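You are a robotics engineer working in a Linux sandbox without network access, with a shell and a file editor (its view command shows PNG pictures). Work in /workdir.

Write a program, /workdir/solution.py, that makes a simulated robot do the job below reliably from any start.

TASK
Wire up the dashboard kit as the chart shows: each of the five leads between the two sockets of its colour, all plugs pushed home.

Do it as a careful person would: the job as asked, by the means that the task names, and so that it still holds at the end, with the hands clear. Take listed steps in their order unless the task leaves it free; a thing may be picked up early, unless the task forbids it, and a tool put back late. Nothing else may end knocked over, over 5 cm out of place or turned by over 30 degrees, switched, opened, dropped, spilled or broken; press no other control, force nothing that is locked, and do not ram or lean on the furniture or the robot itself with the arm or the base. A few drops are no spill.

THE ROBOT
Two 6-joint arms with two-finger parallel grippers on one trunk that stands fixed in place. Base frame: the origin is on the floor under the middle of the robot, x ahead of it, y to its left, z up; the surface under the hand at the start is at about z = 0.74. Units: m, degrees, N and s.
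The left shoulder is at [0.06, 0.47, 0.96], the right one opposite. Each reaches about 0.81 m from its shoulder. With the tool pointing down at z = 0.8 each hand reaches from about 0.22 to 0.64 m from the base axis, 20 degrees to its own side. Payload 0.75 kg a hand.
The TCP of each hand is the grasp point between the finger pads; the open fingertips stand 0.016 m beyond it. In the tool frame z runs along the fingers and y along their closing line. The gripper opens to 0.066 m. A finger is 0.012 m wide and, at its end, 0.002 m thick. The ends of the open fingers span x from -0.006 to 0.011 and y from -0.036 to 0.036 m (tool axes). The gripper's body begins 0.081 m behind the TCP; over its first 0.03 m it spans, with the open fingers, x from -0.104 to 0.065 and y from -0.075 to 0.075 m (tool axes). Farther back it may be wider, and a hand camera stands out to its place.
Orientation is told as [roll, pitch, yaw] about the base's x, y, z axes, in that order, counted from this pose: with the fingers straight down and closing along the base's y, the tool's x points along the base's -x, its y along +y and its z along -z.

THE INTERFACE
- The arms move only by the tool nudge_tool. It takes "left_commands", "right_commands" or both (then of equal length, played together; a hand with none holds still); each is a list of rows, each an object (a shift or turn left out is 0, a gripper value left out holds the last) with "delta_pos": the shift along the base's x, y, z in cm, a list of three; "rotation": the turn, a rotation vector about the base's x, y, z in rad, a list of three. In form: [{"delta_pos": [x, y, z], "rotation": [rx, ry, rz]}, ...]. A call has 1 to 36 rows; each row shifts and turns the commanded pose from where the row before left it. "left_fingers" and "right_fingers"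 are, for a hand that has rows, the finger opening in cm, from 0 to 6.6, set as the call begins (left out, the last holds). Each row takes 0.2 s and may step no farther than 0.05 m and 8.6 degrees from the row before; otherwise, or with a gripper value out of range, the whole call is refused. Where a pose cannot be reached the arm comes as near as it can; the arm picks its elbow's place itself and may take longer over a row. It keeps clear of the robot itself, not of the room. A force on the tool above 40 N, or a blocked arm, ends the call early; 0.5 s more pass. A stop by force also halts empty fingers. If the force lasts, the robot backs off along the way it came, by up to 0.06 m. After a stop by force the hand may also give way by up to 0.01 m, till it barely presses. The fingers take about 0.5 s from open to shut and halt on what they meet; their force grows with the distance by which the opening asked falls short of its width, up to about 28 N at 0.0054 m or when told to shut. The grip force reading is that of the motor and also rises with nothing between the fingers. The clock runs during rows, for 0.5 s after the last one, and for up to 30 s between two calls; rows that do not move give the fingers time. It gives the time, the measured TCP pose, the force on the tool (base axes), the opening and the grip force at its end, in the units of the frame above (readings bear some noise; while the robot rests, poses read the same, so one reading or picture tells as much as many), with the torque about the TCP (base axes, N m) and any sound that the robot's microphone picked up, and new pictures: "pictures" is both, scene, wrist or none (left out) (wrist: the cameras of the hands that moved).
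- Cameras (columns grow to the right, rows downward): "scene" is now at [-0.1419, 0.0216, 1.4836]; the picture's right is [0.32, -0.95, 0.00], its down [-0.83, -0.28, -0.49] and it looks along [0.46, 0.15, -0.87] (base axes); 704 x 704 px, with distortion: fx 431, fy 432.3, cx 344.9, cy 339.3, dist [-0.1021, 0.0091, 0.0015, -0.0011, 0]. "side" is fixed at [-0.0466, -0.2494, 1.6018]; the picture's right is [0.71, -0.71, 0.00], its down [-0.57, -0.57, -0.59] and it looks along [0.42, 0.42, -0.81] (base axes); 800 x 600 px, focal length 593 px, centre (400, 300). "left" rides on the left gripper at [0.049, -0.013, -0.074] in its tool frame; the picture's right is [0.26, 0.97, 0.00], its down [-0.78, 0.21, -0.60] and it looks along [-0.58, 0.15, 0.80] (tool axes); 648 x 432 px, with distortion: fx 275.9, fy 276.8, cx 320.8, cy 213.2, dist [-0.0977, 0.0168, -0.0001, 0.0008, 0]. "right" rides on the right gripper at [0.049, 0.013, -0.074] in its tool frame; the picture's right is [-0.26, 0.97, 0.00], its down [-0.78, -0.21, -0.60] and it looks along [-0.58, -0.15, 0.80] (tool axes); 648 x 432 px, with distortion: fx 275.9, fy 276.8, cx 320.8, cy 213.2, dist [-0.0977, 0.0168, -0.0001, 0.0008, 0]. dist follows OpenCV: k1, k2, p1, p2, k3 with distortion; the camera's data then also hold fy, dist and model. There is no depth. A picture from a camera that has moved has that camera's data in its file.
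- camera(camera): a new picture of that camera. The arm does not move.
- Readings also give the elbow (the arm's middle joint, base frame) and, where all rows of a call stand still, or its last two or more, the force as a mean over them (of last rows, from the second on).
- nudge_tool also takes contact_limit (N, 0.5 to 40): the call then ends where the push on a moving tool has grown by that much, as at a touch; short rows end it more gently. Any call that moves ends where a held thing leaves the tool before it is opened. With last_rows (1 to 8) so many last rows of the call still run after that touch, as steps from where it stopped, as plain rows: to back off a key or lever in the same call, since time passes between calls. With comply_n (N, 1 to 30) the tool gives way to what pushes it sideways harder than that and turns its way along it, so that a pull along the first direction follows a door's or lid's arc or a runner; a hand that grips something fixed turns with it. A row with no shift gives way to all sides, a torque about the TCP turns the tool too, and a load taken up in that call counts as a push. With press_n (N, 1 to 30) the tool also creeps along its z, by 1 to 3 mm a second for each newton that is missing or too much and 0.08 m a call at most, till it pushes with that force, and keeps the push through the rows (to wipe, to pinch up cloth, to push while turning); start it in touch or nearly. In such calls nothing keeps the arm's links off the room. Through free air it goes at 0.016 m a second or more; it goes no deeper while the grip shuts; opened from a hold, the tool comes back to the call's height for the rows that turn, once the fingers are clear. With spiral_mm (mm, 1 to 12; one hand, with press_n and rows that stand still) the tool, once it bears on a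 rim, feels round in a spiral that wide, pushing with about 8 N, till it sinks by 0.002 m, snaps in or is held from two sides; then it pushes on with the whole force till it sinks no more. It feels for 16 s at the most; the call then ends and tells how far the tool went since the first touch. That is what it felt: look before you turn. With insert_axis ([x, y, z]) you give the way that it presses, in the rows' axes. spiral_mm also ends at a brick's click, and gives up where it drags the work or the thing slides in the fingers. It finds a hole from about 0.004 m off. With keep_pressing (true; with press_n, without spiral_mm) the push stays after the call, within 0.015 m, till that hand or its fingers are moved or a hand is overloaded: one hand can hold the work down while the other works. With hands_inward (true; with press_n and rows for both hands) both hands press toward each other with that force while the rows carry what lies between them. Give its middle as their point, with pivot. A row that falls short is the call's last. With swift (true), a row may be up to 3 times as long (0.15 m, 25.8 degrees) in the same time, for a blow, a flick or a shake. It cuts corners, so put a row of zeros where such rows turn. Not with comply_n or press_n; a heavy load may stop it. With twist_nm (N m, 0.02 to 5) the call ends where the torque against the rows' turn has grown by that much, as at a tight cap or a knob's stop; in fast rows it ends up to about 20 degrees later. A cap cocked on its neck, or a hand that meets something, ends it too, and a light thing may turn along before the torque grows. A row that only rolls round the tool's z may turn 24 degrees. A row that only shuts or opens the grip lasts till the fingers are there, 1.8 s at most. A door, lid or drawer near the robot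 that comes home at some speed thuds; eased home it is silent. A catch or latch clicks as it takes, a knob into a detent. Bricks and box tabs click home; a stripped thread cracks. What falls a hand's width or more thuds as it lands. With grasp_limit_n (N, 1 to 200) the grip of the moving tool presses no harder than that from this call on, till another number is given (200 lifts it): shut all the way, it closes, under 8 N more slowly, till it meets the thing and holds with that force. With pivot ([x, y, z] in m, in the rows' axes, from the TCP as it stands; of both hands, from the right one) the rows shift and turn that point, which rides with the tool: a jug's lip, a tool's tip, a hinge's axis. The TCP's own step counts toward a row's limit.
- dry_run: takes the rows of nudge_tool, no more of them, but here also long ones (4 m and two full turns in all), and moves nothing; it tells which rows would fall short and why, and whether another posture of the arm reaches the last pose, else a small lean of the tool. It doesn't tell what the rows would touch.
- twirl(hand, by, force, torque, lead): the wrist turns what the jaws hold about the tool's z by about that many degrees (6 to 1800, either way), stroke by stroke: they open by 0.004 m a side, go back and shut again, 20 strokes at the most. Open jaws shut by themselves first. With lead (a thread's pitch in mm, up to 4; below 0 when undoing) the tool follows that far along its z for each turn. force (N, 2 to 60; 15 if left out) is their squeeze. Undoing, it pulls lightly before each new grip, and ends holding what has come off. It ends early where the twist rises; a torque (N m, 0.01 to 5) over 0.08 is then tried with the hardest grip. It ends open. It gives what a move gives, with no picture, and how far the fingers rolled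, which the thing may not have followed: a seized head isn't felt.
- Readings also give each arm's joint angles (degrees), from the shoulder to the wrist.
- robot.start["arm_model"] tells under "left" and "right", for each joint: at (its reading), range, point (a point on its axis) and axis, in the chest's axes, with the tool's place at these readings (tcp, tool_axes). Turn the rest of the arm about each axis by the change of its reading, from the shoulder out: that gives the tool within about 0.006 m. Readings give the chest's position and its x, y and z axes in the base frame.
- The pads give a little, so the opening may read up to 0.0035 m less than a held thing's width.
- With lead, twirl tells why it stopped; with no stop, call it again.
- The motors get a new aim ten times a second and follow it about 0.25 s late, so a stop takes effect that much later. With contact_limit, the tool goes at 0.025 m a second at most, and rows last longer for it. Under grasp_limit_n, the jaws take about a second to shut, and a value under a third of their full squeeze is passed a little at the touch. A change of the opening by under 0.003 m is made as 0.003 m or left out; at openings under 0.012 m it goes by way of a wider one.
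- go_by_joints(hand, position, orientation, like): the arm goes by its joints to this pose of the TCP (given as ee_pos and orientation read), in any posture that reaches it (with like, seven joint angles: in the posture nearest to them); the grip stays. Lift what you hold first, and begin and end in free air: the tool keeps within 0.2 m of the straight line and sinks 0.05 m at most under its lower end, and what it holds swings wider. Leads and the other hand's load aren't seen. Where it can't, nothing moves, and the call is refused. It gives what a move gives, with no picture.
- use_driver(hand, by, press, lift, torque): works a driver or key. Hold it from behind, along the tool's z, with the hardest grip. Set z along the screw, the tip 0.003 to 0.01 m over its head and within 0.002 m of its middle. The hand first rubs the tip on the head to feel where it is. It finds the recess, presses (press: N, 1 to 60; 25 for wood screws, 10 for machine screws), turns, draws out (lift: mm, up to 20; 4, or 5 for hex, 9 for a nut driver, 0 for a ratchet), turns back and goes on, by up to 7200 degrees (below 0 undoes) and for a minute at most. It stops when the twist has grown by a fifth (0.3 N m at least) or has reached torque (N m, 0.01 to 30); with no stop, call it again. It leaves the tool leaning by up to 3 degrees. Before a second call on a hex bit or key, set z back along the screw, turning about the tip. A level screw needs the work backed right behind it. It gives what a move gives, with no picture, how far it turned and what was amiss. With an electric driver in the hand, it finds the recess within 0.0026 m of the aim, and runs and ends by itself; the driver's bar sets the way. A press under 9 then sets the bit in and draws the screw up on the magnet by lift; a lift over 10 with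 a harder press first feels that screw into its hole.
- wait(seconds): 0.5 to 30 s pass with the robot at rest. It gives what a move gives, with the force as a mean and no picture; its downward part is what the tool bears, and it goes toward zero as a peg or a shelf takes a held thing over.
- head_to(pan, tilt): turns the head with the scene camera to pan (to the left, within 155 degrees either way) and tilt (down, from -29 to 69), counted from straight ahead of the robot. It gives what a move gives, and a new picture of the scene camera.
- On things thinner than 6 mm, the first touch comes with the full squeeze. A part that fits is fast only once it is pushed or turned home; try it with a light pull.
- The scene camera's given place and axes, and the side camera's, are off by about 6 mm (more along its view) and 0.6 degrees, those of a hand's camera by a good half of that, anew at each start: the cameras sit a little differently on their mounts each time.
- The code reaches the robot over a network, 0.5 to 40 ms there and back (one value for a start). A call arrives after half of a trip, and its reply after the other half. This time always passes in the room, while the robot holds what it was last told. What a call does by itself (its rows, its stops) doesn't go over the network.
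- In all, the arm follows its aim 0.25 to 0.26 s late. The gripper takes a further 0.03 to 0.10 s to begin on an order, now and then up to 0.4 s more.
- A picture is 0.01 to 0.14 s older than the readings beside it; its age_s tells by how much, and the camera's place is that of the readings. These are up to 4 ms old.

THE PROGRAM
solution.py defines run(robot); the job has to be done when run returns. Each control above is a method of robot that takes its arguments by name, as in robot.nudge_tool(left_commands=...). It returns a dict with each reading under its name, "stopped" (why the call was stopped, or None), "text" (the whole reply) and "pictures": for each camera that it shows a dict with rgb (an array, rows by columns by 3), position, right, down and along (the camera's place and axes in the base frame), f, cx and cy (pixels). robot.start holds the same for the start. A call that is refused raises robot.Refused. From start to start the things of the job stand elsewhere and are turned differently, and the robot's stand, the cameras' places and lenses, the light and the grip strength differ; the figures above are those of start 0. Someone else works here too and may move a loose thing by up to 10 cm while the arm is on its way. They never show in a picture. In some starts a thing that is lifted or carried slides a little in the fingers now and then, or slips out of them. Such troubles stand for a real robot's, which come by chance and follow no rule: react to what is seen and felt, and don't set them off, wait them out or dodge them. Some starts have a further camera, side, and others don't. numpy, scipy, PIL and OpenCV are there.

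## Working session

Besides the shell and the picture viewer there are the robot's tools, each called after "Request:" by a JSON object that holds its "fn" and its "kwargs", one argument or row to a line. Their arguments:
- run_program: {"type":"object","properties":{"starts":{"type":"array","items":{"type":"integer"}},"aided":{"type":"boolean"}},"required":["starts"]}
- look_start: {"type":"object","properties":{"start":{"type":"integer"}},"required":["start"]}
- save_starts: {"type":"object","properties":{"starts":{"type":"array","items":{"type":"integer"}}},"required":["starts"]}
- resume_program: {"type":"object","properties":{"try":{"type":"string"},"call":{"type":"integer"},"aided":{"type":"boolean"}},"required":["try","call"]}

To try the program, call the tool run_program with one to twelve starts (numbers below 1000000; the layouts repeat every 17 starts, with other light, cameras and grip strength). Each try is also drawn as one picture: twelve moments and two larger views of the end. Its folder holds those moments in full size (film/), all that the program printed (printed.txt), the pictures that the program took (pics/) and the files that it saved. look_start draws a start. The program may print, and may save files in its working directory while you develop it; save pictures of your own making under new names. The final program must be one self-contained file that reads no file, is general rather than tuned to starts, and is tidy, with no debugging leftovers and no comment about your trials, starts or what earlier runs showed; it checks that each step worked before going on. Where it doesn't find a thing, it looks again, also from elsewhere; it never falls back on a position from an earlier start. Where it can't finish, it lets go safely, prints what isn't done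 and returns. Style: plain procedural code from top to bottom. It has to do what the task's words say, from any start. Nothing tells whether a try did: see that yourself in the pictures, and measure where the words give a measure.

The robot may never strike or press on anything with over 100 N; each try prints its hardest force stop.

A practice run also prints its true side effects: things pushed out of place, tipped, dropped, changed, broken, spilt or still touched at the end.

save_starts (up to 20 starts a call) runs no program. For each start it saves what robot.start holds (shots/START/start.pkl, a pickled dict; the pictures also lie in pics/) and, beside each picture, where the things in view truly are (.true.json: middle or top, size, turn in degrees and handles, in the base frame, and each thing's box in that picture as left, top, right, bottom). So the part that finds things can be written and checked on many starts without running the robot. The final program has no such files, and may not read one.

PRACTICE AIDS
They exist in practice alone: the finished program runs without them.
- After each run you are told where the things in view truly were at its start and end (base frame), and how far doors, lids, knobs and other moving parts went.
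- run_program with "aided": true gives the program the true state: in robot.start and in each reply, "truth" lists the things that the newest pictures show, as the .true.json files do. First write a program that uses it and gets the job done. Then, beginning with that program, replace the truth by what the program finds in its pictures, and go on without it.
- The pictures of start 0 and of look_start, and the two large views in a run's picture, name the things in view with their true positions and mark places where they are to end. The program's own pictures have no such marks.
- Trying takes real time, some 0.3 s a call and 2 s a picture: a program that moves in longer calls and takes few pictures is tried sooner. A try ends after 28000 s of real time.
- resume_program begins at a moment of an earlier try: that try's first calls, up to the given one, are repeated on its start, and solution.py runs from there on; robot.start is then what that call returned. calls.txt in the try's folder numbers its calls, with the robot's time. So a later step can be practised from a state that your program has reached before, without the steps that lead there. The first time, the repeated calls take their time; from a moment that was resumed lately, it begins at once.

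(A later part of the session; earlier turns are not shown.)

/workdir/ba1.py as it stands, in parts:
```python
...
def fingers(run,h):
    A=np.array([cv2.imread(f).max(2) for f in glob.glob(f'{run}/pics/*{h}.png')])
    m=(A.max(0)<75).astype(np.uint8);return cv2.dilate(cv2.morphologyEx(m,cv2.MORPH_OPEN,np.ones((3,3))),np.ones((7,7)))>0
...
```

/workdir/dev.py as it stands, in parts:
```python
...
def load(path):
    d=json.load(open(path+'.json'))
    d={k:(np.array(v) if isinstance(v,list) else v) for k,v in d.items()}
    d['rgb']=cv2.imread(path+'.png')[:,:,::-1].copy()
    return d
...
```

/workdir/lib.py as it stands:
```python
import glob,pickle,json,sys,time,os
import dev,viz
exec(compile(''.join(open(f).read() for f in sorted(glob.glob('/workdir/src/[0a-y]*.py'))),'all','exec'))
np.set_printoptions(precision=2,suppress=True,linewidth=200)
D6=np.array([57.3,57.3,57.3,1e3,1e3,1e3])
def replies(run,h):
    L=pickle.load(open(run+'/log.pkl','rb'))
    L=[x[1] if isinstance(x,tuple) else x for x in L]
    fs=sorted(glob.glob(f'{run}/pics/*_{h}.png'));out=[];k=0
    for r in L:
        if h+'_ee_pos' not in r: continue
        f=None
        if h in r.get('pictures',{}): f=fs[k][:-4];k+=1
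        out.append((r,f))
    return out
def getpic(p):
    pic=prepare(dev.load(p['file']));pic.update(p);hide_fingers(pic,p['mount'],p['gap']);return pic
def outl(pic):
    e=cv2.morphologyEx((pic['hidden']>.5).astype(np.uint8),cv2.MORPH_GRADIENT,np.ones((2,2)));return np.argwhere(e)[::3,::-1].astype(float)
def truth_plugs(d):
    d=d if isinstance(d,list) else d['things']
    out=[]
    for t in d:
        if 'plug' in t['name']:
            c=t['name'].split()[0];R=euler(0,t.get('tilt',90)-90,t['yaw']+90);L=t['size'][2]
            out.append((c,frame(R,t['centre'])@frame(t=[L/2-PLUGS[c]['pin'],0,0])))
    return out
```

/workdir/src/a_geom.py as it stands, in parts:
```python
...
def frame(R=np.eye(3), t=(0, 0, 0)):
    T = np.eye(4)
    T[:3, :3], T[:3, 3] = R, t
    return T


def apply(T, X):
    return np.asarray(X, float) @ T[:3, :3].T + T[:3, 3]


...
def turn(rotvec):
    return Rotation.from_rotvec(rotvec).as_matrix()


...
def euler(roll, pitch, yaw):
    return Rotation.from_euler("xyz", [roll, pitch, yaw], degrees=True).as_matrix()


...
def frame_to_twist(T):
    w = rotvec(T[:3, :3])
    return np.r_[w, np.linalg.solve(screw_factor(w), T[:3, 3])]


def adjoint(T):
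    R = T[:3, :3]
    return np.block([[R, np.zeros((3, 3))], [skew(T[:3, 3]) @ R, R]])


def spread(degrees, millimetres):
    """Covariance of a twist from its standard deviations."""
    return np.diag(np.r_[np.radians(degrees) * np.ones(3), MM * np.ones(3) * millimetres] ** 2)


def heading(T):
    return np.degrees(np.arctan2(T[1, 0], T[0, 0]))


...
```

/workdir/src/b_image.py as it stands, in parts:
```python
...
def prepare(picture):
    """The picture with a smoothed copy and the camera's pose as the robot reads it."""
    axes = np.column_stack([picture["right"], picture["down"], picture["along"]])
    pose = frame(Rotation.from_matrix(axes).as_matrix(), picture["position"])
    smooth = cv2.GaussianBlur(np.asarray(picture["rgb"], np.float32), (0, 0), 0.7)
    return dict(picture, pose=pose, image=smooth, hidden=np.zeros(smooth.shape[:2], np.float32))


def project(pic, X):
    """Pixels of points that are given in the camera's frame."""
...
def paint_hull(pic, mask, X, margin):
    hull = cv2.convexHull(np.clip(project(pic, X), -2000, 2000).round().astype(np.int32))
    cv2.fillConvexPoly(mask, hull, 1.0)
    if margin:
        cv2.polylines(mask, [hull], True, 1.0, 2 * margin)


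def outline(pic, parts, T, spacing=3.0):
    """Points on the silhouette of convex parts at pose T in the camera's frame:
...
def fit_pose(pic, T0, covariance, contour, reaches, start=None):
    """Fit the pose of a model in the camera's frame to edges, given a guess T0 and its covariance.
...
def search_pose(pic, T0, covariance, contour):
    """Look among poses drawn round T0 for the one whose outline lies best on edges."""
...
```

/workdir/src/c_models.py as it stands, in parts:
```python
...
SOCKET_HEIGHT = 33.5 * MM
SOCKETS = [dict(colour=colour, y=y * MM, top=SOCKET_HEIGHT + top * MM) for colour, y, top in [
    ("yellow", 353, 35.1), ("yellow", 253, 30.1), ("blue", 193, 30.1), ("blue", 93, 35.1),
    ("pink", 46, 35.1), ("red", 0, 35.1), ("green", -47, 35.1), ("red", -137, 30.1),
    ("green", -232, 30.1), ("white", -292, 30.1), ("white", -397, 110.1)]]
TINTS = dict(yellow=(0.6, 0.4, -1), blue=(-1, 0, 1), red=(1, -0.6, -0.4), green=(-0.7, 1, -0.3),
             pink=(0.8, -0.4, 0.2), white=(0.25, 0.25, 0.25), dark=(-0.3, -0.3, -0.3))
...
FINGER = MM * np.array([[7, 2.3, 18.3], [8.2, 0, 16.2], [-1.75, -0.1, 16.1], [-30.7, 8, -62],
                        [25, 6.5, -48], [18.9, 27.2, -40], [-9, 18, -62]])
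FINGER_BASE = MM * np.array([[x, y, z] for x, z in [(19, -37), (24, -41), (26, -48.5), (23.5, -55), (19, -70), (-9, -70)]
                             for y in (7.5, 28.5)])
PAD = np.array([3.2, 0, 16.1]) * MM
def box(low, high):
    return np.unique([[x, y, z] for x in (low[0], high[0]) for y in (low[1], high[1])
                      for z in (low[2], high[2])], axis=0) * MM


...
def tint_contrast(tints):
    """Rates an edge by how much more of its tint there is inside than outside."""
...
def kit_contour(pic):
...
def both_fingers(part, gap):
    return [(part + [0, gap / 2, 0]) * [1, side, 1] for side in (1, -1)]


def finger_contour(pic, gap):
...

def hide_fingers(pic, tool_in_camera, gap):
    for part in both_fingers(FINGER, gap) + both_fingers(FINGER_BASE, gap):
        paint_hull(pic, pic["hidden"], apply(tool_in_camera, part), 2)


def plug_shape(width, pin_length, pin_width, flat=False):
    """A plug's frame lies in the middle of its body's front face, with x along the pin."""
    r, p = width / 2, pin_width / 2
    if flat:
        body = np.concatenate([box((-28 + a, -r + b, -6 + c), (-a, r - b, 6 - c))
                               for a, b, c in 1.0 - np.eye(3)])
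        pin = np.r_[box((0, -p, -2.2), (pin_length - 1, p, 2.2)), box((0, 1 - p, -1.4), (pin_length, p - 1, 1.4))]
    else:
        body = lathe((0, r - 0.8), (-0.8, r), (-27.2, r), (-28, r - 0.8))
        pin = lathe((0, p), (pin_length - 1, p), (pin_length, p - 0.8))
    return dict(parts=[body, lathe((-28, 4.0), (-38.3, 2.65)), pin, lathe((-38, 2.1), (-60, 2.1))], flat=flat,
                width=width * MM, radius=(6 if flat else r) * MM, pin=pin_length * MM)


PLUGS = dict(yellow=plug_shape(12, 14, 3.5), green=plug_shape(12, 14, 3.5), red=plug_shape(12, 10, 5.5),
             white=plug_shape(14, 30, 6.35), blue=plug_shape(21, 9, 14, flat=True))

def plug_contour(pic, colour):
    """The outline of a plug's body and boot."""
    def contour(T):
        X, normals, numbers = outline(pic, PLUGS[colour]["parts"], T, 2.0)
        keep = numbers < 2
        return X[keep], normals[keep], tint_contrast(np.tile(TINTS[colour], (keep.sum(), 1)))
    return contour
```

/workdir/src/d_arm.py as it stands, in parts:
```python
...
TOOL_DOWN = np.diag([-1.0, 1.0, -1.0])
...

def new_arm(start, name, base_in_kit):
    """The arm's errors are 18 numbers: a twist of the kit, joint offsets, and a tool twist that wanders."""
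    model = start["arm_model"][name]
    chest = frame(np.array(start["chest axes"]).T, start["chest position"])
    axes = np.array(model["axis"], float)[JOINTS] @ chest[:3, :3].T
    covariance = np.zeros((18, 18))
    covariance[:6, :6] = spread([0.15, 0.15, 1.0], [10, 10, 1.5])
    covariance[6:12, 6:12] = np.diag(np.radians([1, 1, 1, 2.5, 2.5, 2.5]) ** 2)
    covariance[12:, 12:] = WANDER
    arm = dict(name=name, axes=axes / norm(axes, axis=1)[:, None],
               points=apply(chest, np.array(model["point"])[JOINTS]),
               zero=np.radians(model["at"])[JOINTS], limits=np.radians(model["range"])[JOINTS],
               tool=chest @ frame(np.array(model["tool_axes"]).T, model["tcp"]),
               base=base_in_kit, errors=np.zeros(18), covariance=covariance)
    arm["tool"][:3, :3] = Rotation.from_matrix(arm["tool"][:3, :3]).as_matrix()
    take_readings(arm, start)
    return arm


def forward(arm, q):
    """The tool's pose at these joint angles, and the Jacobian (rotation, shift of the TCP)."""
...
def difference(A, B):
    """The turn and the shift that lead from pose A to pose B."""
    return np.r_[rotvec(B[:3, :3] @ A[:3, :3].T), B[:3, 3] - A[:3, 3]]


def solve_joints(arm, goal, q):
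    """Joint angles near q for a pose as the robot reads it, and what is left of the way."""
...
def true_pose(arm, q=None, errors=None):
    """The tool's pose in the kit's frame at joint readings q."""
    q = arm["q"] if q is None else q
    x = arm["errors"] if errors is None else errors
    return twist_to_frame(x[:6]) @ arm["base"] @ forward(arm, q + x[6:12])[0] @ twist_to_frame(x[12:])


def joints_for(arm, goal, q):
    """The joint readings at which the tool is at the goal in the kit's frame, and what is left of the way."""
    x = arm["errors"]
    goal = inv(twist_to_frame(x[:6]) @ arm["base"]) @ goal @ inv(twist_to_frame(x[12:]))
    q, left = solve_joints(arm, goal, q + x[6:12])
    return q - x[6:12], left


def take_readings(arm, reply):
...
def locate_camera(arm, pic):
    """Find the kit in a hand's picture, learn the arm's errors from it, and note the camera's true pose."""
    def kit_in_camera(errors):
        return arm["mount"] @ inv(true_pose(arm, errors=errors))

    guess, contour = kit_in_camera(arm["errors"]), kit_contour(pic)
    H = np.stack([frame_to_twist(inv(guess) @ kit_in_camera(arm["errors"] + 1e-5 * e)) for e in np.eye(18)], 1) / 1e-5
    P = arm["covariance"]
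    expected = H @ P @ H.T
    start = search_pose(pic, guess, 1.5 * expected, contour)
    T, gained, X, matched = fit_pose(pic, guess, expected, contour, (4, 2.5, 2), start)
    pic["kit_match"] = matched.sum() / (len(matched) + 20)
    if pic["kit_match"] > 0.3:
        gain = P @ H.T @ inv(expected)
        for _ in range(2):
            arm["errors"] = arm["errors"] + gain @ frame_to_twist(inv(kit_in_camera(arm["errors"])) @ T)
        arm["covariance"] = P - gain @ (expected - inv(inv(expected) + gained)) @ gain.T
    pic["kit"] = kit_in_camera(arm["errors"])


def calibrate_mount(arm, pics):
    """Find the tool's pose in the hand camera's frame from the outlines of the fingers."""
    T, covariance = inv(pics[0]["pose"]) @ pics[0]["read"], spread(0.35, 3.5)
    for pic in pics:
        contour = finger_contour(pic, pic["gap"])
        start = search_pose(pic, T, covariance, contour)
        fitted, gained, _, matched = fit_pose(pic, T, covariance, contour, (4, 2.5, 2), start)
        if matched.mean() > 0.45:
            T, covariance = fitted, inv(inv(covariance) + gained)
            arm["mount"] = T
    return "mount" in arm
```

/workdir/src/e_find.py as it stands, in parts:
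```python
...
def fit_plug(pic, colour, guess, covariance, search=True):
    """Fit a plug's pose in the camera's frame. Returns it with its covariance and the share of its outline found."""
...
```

View /workdir/tmp/a.png

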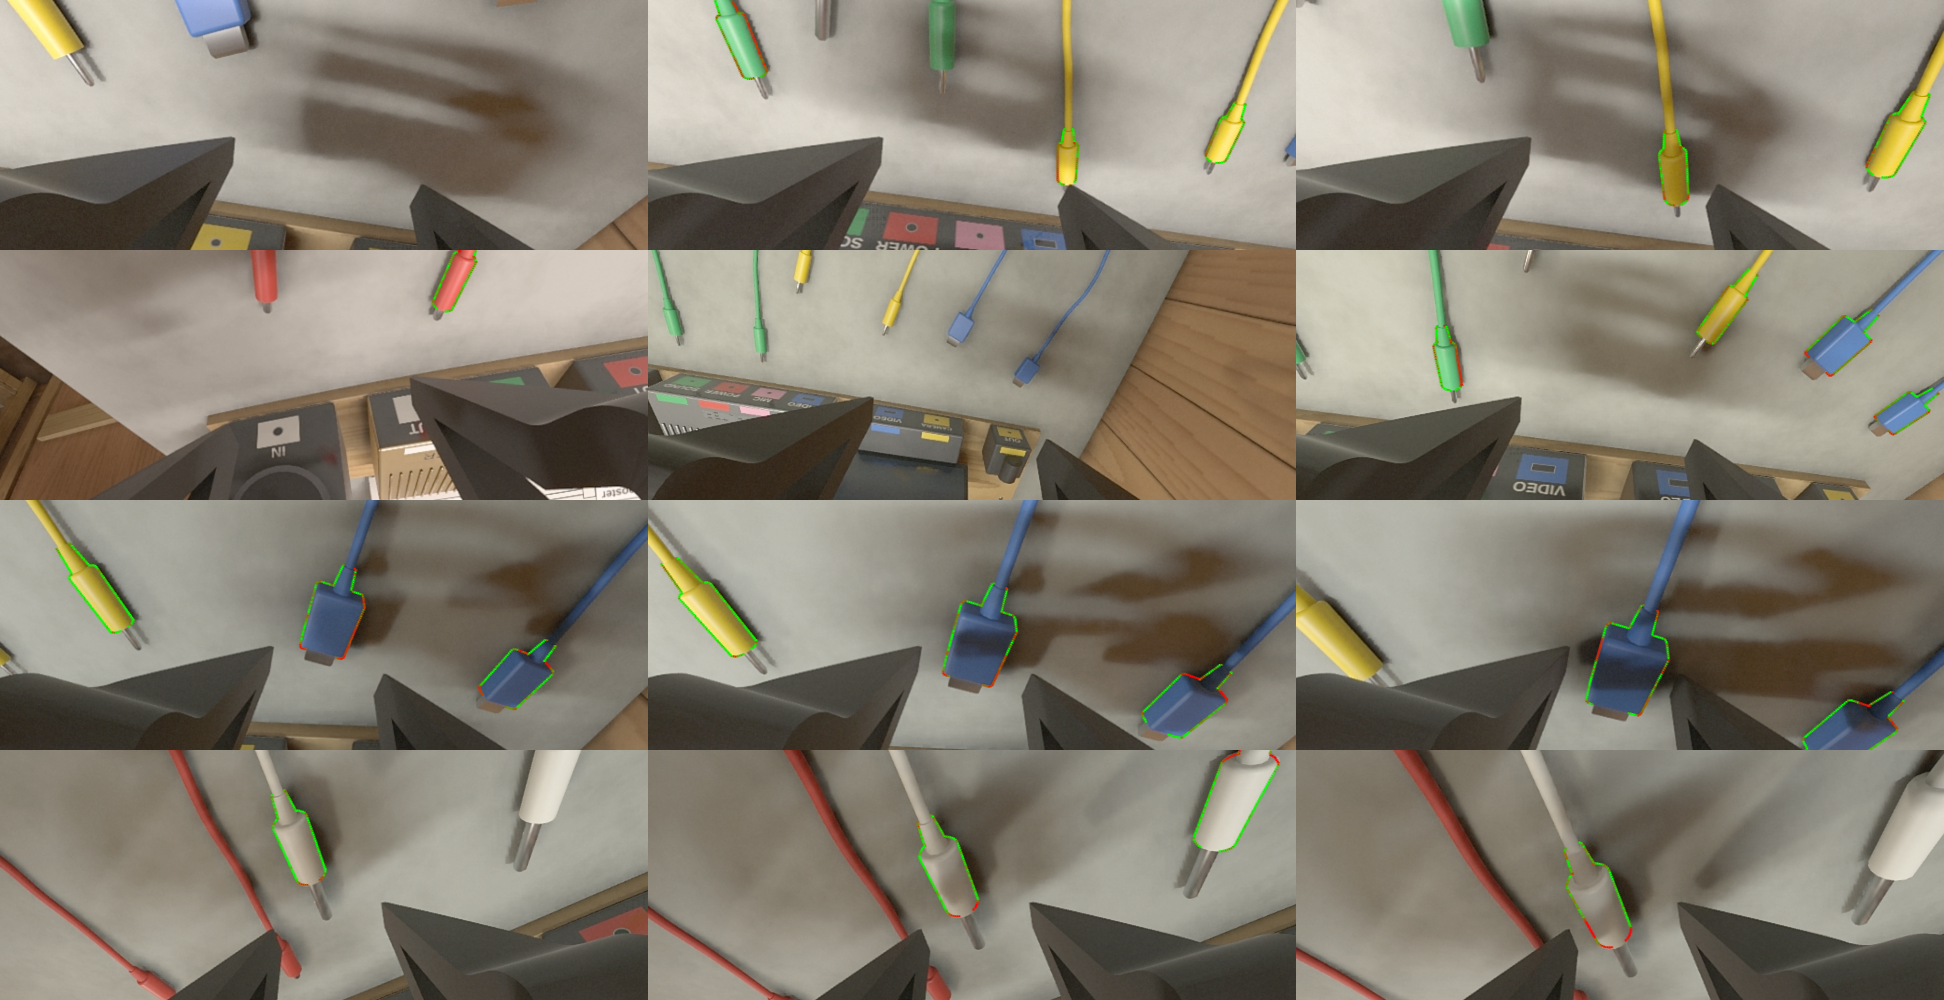

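```bash
cd /workdir && python - <<'E'
s=open('src/c_models.py').read()
s=s.replace("r, p = width / 2, pin_width / 2","r, p = width / 2 - 0.15, pin_width / 2").replace("radius=(6 if flat else r) * MM","radius=(6 if flat else width / 2) * MM")
s=s.replace("box((-28 + a, -r + b, -6 + c), (-a, r - b, 6 - c))","box((-27.8 + a, -r + b, -5.85 + c), (-0.2 - a, r - b, 5.85 - c))")
a=s.index('def plug_contour')
s=s[:a]+'''def plug_contour(pic, colour):
    """The outline of a plug's body and boot, which show its colour, and of its pin, which is dark and grey."""
    def contour(T):
        X, normals, numbers = outline(pic, PLUGS[colour]["parts"], T, 2.0)
        X, normals, pin = X[numbers < 3], normals[numbers < 3], numbers[numbers < 3, None] == 2
        grey = 0.7 * np.array(TINTS["dark"]) - 0.5 * np.array(TINTS[colour])
        return X, normals, tint_contrast(np.where(pin, grey, TINTS[colour]))
    return contour


'''
s=s.replace('''def hide_fingers(pic, tool_in_camera, gap):
    for part in both_fingers(FINGER, gap) + both_fingers(FINGER_BASE, gap):
        paint_hull(pic, pic["hidden"], apply(tool_in_camera, part), 2)
''','''def hide(pic, parts, T):
    """A copy of the picture in which these convex parts, at pose T in the camera's frame, are left out."""
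    hidden = pic["hidden"].copy()
    for part in parts:
        paint_hull(pic, hidden, apply(T, part), 2)
    return dict(pic, hidden=hidden)
''')
open('src/c_models.py','w').write(s)
s=open('src/d_arm.py').read()
s=s.replace("base=base_in_kit, errors=np.zeros(18), covariance=covariance)","base=np.eye(4), errors=np.zeros(18), covariance=covariance, sag=np.zeros(6), sense=np.ones(6))").replace("def new_arm(start, name, base_in_kit)","def new_arm(start, name)")
s=s.replace("    take_readings(arm, start)\n","    take_readings(arm, start)\n    arm[\"command\"] = arm[\"read\"]\n")
s=s.replace('''    pic["kit_match"] = matched.sum() / (len(matched) + 20)
    if pic["kit_match"] > 0.3:''','''    match = matched.sum() / (len(matched) + 20)
    if match > 0.33:''').replace('''    pic["kit"] = kit_in_camera(arm["errors"])
''','''    return match > 0.33
''').replace('''learn the arm's errors from it, and note the camera's true pose."""''','''and learn the arm's errors from it. Tells whether it was found."""''')
s=s.replace("    return match > 0.33\n","    note('  kit %.2f' % match, difference(inv(guess) @ arm['mount'], true_pose(arm)) * D6)\n    return match > 0.33\n")
a=s.index('def calibrate_mount')
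s=s[:a]+'''def find_mount(arm, pic):
    """Find the tool's pose in the hand camera's frame from the outlines of the fingers. Tells whether it was found."""
    guess, covariance = inv(pic["pose"]) @ arm["read"], spread(0.35, 3.5)
    contour = finger_contour(pic, arm["gap"])
    start = search_pose(pic, guess, covariance, contour)
    arm["mount"], _, _, matched = fit_pose(pic, guess, covariance, contour, (4, 2.5, 2), start)
    note('  mount %.2f' % matched.mean(), frame_to_twist(inv(guess) @ arm["mount"]) * D6)
    return matched.mean() > 0.6


'''
open('src/d_arm.py','w').write(s)
E
cat > src/f_move.py <<'E'
# ---------------------------------------------------------------- moving the arms

FRICTION_LAG = np.radians([0.3, 1.1, 0.45, 0.3, 0.35, 0.3])
JOINT_STIFFNESS = np.array([220, 250, 380, 70, 140, 30])


def between(A, B, share):
    way = difference(A, B) * share
    return frame(turn(way[:3]) @ A[:3, :3], A[:3, 3] + way[3:])


def shifted(T, x=0.0, y=0.0, z=0.0):
    return frame(t=(x, y, z)) @ T


def send(robot, arm, commands, step=0.03, fingers=None, rest=0, picture=False):
    """Lead the commanded pose through these poses in the base frame. Returns the last reply."""
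    rows, name = [], arm["name"]
    for pose in commands:
        way = difference(arm["command"], pose)
        count = int(max(1, np.ceil(norm(way[3:]) / step), np.ceil(norm(way[:3]) / min(0.12, 6 * step))))
        rows += [{"delta_pos": (100 * way[3:] / count).tolist(), "rotation": (way[:3] / count).tolist()}] * count
        arm["command"] = pose
    rows += [{"delta_pos": [0, 0, 0]}] * rest
    for first in range(0, len(rows), 36):
        call = {name + "_commands": rows[first:first + 36]}
        if fingers is not None:
            call[name + "_fingers"] = 100 * fingers
        if picture and first + 36 >= len(rows):
            call["pictures"] = "wrist"
        reply = robot.nudge_tool(**call)
        take_readings(arm, reply)
        if reply["stopped"]:
            arm["command"] = arm["read"]
            break
    return reply


def set_fingers(robot, arm, opening):
    send(robot, arm, [], fingers=opening, rest=3)


def command_for(arm, q, sense, force=None):
    """The command that brings the joints to q when they move in this sense, and there gives this force."""
    aim = q + arm["sag"] + FRICTION_LAG * sense
    if force is not None:
        aim = aim + forward(arm, q)[1][3:].T @ (arm["base"][:3, :3].T @ force) / JOINT_STIFFNESS
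    return forward(arm, aim)[0]


def learn_sag(arm, sliding):
    """After a move through free air: note what the sliding joints lack of their command beyond their friction."""
    lag = solve_joints(arm, arm["command"], arm["q"])[0] - arm["q"] - FRICTION_LAG * arm["sense"]
    arm["sag"] = np.where(sliding, np.clip(0.25 * arm["sag"] + 0.75 * lag, -0.04, 0.04), arm["sag"])


def go(robot, arm, goals, step=0.03, fingers=None):
    """Move the tool through poses in the kit's frame. Tells whether it ran to the end."""
    commands, last, q = [], true_pose(arm), arm["q"]
    for goal in goals:
        length = norm(difference(last, goal) * [0.2, 0.2, 0.2, 1, 1, 1])
        before = joints_for(arm, between(last, goal, 1 - 0.05 / length), q)[0] if length > 0.05 else q
        q, last = joints_for(arm, goal, before)[0], goal
        arm["sense"] = np.where(np.abs(q - before) > 0.001, np.sign(q - before), arm["sense"])
        commands.append(command_for(arm, q, arm["sense"]))
    reply = send(robot, arm, commands, step, fingers)
    if not reply["stopped"]:
        learn_sag(arm, (arm["q"] - before) * arm["sense"] > 0.004)
    note('  go', arm['name'], goal[:3, 3] * 1000, 'err', difference(goal, true_pose(arm)) * D6, arm['force'])
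    return not reply["stopped"]


def settle(robot, arm, goal, tolerance):
    """Move to a pose in the kit's frame, and mend what the joints' friction left. Tells whether it came near."""
    for _ in range(4):
        if norm(difference(goal, true_pose(arm)) * [0.03, 0.03, 0.03, 1, 1, 1]) < tolerance:
            break
        if not go(robot, arm, [goal], 0.015):
            return False
    return norm(difference(goal, true_pose(arm))[3:]) < tolerance + 0.004


def forward_sense(arm, q):
    """The sense in which each joint turns while the tool goes toward the sockets."""
    way = np.r_[0, 0, 0, arm["base"][0, :3]]
    return np.where(np.linalg.solve(forward(arm, q)[1], way) < 0, -1.0, 1.0)


def run_up(robot, arm, goal):
    """Back off and come to a pose from behind, so that every joint ends sliding in the sense of a forward push."""
    q = joints_for(arm, goal, arm["q"])[0]
    sense = arm["sense"] = forward_sense(arm, q)
    back = joints_for(arm, shifted(goal, x=-0.007), q)[0] - sense * np.radians(0.3)
    commands = [command_for(arm, back, -sense), command_for(arm, back, sense), command_for(arm, q, sense)]
    send(robot, arm, [commands[0]] + commands, 0.006)
    learn_sag(arm, True)
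    note('  run_up err', difference(goal, true_pose(arm)) * D6, np.degrees(arm['sag']))


def push(robot, arm, goal, force, step=0.003):
    """Go on toward the sockets to a pose, and there push with this force. Tells whether it ran to the end."""
    q = joints_for(arm, goal, arm["q"])[0]
    return not send(robot, arm, [command_for(arm, q, arm["sense"], [force, 0, 0])], step, rest=1)["stopped"]


def hand_picture(robot, arm):
    return prepare(robot.camera(camera=arm["name"])["pictures"][arm["name"]])


def without_fingers(arm, pic):
    return hide(pic, both_fingers(FINGER, arm["gap"]) + both_fingers(FINGER_BASE, arm["gap"]), arm["mount"])


def look(robot, arm):
    """Take a hand's picture and learn from it where the hand is. Returns the picture with the kit's pose in it."""
    pic = hand_picture(robot, arm)
    clear = without_fingers(arm, pic)
    if arm.get("held"):
        clear = hide(clear, PLUGS[arm["held"]["colour"]]["parts"], arm["mount"] @ arm["held"]["pose"])
    found = locate_camera(arm, clear)
    return dict(pic, kit=arm["mount"] @ inv(true_pose(arm)), kit_found=found)


E
cat > src/g_pick.py <<'E'
# ---------------------------------------------------------------- picking a plug up and putting it down

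CARRY_HEIGHT = 0.062


def about_middle(degrees, millimetres):
    """Covariance of a plug's pose from standard deviations about the middle of its body."""
    move = adjoint(frame(t=[-0.014, 0, 0]))
    return move @ spread(degrees, millimetres) @ move.T


def grip_pose(colour, tilt):
    """The tool's pose in a plug's frame: fingertips at the table, and far enough back to clear the device."""
    t = np.radians(tilt)
    ahead = 0.005 * np.cos(t) + 0.041 * max(np.tan(np.radians(20.3) - t), 0)
    tip = [min(-0.014 + 0.006 * np.tan(t), -ahead - 0.004), 0, 0.005 * abs(np.sin(t)) - PLUGS[colour]["radius"] + 0.0007]
    return frame(euler(0, -tilt, 0) @ TOOL_DOWN, tip) @ frame(t=-PAD)


def lying(colour, T):
    """The pose nearest to T in which a plug lies flat on the table."""
    return frame(euler(0, 0, heading(T)), [*T[:2, 3], PLUGS[colour]["radius"]])


def see_on_table(arm, pic, colour, guess, degrees, millimetres):
    """A lying plug's pose in the kit's frame from a hand's picture, or None."""
    covariance = about_middle([0.5, 1, degrees], [millimetres, millimetres, 0.4])
    T, _, match = fit_plug(without_fingers(arm, pic), colour, pic["kit"] @ guess, covariance)
    note('  on table %.2f' % match, frame_to_twist(inv(pic["kit"] @ guess) @ T) * D6)
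    show(pic, colour, T)
    return lying(colour, inv(pic["kit"]) @ T) if match > 0.3 else None


def see_held(arm, pic, covariance):
    """Refit the pose of the held plug in the tool's frame. Tells whether it was found."""
    held = arm["held"]
    near_finger = both_fingers(FINGER, arm["gap"])[int(inv(arm["mount"])[1, 3] < 0)]
    T, held["covariance"], match = fit_plug(hide(pic, [near_finger], arm["mount"]), held["colour"],
                                            arm["mount"] @ held["pose"], covariance)
    note('  held %.2f' % match, frame_to_twist(inv(arm["mount"] @ held["pose"]) @ T) * D6)
    show(pic, held["colour"], T)
    if match > 0.2:
        held["pose"] = inv(arm["mount"]) @ T
    return match > 0.2


def still_held(arm):
    return -0.003 < arm["gap"] - PLUGS[arm["held"]["colour"]]["width"] < 0.0005


def travel(robot, arm, goal, fingers=None):
    """Rise, cross the table and come down to a pose in the kit's frame."""
    here = true_pose(arm)
    height = max(goal[2, 3], CARRY_HEIGHT + 0.01)
    way = [shifted(goal, z=height - goal[2, 3]), goal] if goal[2, 3] < height else [goal]
    if here[2, 3] < height - 0.01:
        way.insert(0, shifted(here, z=height - here[2, 3]))
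    return go(robot, arm, way, 0.02 if arm.get("held") else 0.035, fingers)


def pick(robot, arm, colour, pose, tilt):
    """Take the plug that lies near this pose and lift it. Tells whether it is held."""
    grip, opening = grip_pose(colour, tilt), PLUGS[colour]["width"] + 0.011
    travel(robot, arm, shifted(pose @ grip, z=0.055), opening)
    for height, degrees, millimetres in ((0.02, 8, 6), (0.0, 3, 2)):
        pose = see_on_table(arm, look(robot, arm), colour, pose, degrees, millimetres)
        if pose is None:
            return False
        if not settle(robot, arm, shifted(pose @ grip, z=max(height, 0.016)), 0.002 if height else 0.0015):
            return False
    settle(robot, arm, pose @ grip, 0.0012)
    pose = see_on_table(arm, look(robot, arm), colour, pose, 2, 1)
    if pose is None:
        return False
    set_fingers(robot, arm, 0)
    in_tool = inv(true_pose(arm)) @ pose
    side, along = np.array([0, np.sign(in_tool[1, 1]), 0]), in_tool[:3, 0] * [1, 0, 1] / norm(in_tool[[0, 2], 0])
    arm["held"] = dict(colour=colour, pose=frame(np.c_[along, side, np.cross(along, side)], in_tool[:3, 3] * [1, 0, 1]))
    note('  closed', arm['gap'], frame_to_twist(inv(arm['held']['pose']) @ inv(grip)) * D6)
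    if still_held(arm) and see_held(arm, hand_picture(robot, arm), about_middle([1, 1, 1.5], [1, 0.7, 0.4])):
        return True
    let_go(robot, arm)
    return False


def let_go(robot, arm):
    """Open the fingers and lift the hand."""
    set_fingers(robot, arm, min(arm["gap"] + 0.012, 0.066))
    arm["held"] = None
    go(robot, arm, [shifted(true_pose(arm), x=-0.005, z=0.05)], 0.015)


def put_down(robot, arm, pose):
    """Lay the held plug on the table at this pose."""
    tool = pose @ inv(arm["held"]["pose"])
    travel(robot, arm, shifted(tool, z=0.015))
    settle(robot, arm, shifted(tool, z=0.001), 0.002)
    let_go(robot, arm)


E
cat > devhooks.py <<'E'
import pickle as _pk, json as _js
D6 = np.array([57.3, 57.3, 57.3, 1e3, 1e3, 1e3])
np.set_printoptions(precision=1, suppress=True, linewidth=220)
_S = dict(n=0, t=0, log=[], out=open("out.txt", "a"))
def note(*a):
    print("%3d" % _S['n'], *a, file=_S['out'], flush=True)
def show(pic, colour, T, tag=""):
    im = ((np.asarray(pic['rgb']) / 255.) ** .55 * 255).astype(np.uint8)
    c = project(pic, apply(T, [[-0.008, 0, 0]]))[0]; s = 2.0
    M = np.array([[s, 0, 160 - s * c[0]], [0, s, 190 - s * c[1]]])
    im = cv2.warpAffine(im, M, (320, 400), flags=cv2.INTER_CUBIC)
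    def dots(uv, cols):
        for p, k in zip(uv, cols):
            q = M[:, :2] @ p + M[:, 2]
            if abs(q).max() < 3000: cv2.circle(im, (int(q[0] * 16), int(q[1] * 16)), 10, tuple(int(v) for v in k), -1, cv2.LINE_AA, 4)
    _, _, X, m = fit_pose(pic, T, spread(.001, .001), plug_contour(pic, colour), (2,))
    if len(X): dots(project(pic, apply(T, X))[::2], [(255 * (1 - v), 255 * v, 0) for v in m[::2]])
    if 'kit' in pic:
        X = kit_contour(pic)(pic['kit'])[0]
        if len(X): dots(project(pic, apply(pic['kit'], X))[::2], [(0, 255, 255)] * len(X))
    cv2.putText(im, "%d %s" % (_S['n'], tag), (4, 14), 0, .5, (255, 255, 0), 1)
    cv2.imwrite("v%04d%s.jpg" % (_S['n'], tag), im[:, :, ::-1], [cv2.IMWRITE_JPEG_QUALITY, 90])
def keep(name, **kw):
    with open("keep.pkl", "ab") as f: _pk.dump((name, _S['n'], kw), f)
class _Spy:
    def __init__(self, robot):
        self.r = robot; self.start = robot.start; self.Refused = robot.Refused
    def __getattr__(self, name):
        def call(**kw):
            r = getattr(self.r, name)(**kw); _S['n'] += 1
            if r.get('stopped'): note('STOP', r['stopped'])
            for part in r['text'].replace('\n', ' | ').split(' | '):
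                if any(w in part for w in ('sound', 'click', 'thud', 'reach', 'heard')): note('TEXT', part[:200])
            keep('call', call=name, args=kw, reply={k: v for k, v in r.items() if k not in ('pictures', 'text')})
            if 'truth' in r and r['truth']: _S['truth'] = r['truth']
            return r
        return call
_run = run
def run(robot):
    _run(_Spy(robot))
E
cat > build.py <<'E'
import glob,re,sys
files=sorted(glob.glob('src/[0a-y]*.py'))+[sys.argv[2] if len(sys.argv)>2 else 'src/z_main.py']
s=''.join(open(f).read() for f in files)
if sys.argv[1]=='dev': s+='\n\n'+open('devhooks.py').read()
else: s=re.sub(r'^ *(note|show|keep)\(.*\n','',s,flags=re.M).rstrip()+'\n'
compile(s,'solution.py','exec');open('solution.py','w').write(s);print(len(s.splitlines()),'lines')
E
cat >> lib.py <<'E'
def note(*a): pass
def show(*a): pass
def keep(*a,**k): pass
def kept(run):
    out=[]
    with open(run+'/keep.pkl','rb') as f:
        while True:
            try: out.append(pickle.load(f))
            except EOFError: return out
E
cat > t8.py <<'E'
from lib import *
st=pickle.load(open('shots/0/start.pkl','rb'))
for h in('left','right'):
    arm=new_arm(st,h);arm['base']=frame(t=(-.5,-.2,-.74))
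    for s in SOCKETS:
        txt=''
        for tilt,roll in((10,0),(20,0),(30,0),(20,15*(1 if h=='right' else -1))):
            G=frame(euler(roll,0,0),[0,s['y'],SOCKET_HEIGHT])@grip_pose('red',tilt)
            q,l=joints_for(arm,G,np.radians([np.degrees(np.arctan2(-(s['y']+.2-(.47 if h=='left' else -.47)),.42))*(1 if h=='left' else -1),30,95,0,45,0]))
            txt+=' | %s'%np.degrees(q).round().astype(int) if l<1e-3 else ' | -'
        print(h,s['colour'],s['y'],txt)
E
python t8.py
```

```text
left yellow 0.353  | [-12  27 109   4  34 -15] | [-13  25 117  13  20 -25] | [-14  23 124  64   8 -77] | [-21  27 113  41  32 -52]
left yellow 0.253  | [  2  26 111  -1  33   3] | [  3  24 119  -3  18   5] | [  3  22 126 -45   2  47] | [ -6  25 119  44  24 -41]
left blue 0.193  | [ 11  27 109  -3  34  14] | [ 12  24 117 -12  19  23] | [ 13  23 124 -65   7  76] | [  4  25 119  41  20 -30]
left blue 0.093  | [ 24  31 101  -7  39  29] | [ 26  29 109 -20  26  43] | [ 29  27 116 -55  17  79] | [ 19  27 114  24  17   0]
left pink 0.046  | [30 34 95 -7 42 35] | [ 32  32 103 -21  30  49] | [ 35  30 110 -50  22  79] | [ 26  29 109  14  17  16]
left red 0.0  | [35 38 88 -8 46 40] | [ 37  35  96 -21  35  53] | [ 40  34 103 -45  27  78] | [ 31  32 104   5  19  30]
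left green -0.047  | [39 43 79 -8 51 44] | [ 42  40  87 -21  40  56] | [ 44  38  94 -41  32  76] | [37 36 97 -1 23 40]
left red -0.137  | [46 55 54 -8 64 49] | [ 49  51  64 -19  53  59] | [ 51  48  73 -34  44  73] | [45 45 79 -7 32 53]
left green -0.232  | - | - | [ 57  70  30 -27  66  65] | [52 60 48 -9 49 59]
left white -0.292  | - | - | - | -
left white -0.397  | - | - | - | -
right yellow 0.353  | - | - | - | -
right yellow 0.253  | - | - | - | -
right blue 0.193  | - | - | - | -
right blue 0.093  | - | - | - | -
right pink 0.046  | - | - | - | -
right red 0.0  | - | - | - | -
right green -0.047  | - | - | - | -
right red -0.137  | - | - | - | [53 70 28 -9 59 59]
right green -0.232  | [48 62 40 -8 71 50] | [ 51  57  53 -18  59  59] | [ 53  53  63 -32  49  71] | [47 49 71 -8 37 55]
right white -0.292  | [44 50 64 -8 59 48] | [ 47  47  73 -19  48  58] | [ 49  45  81 -36  40  74] | [42 41 85 -6 29 50]
right white -0.397  | [35 38 88 -8 46 40] | [ 37  35  95 -21  35  53] | [ 40  34 102 -45  27  78] | [ 32  32 103   5  20  30]
```

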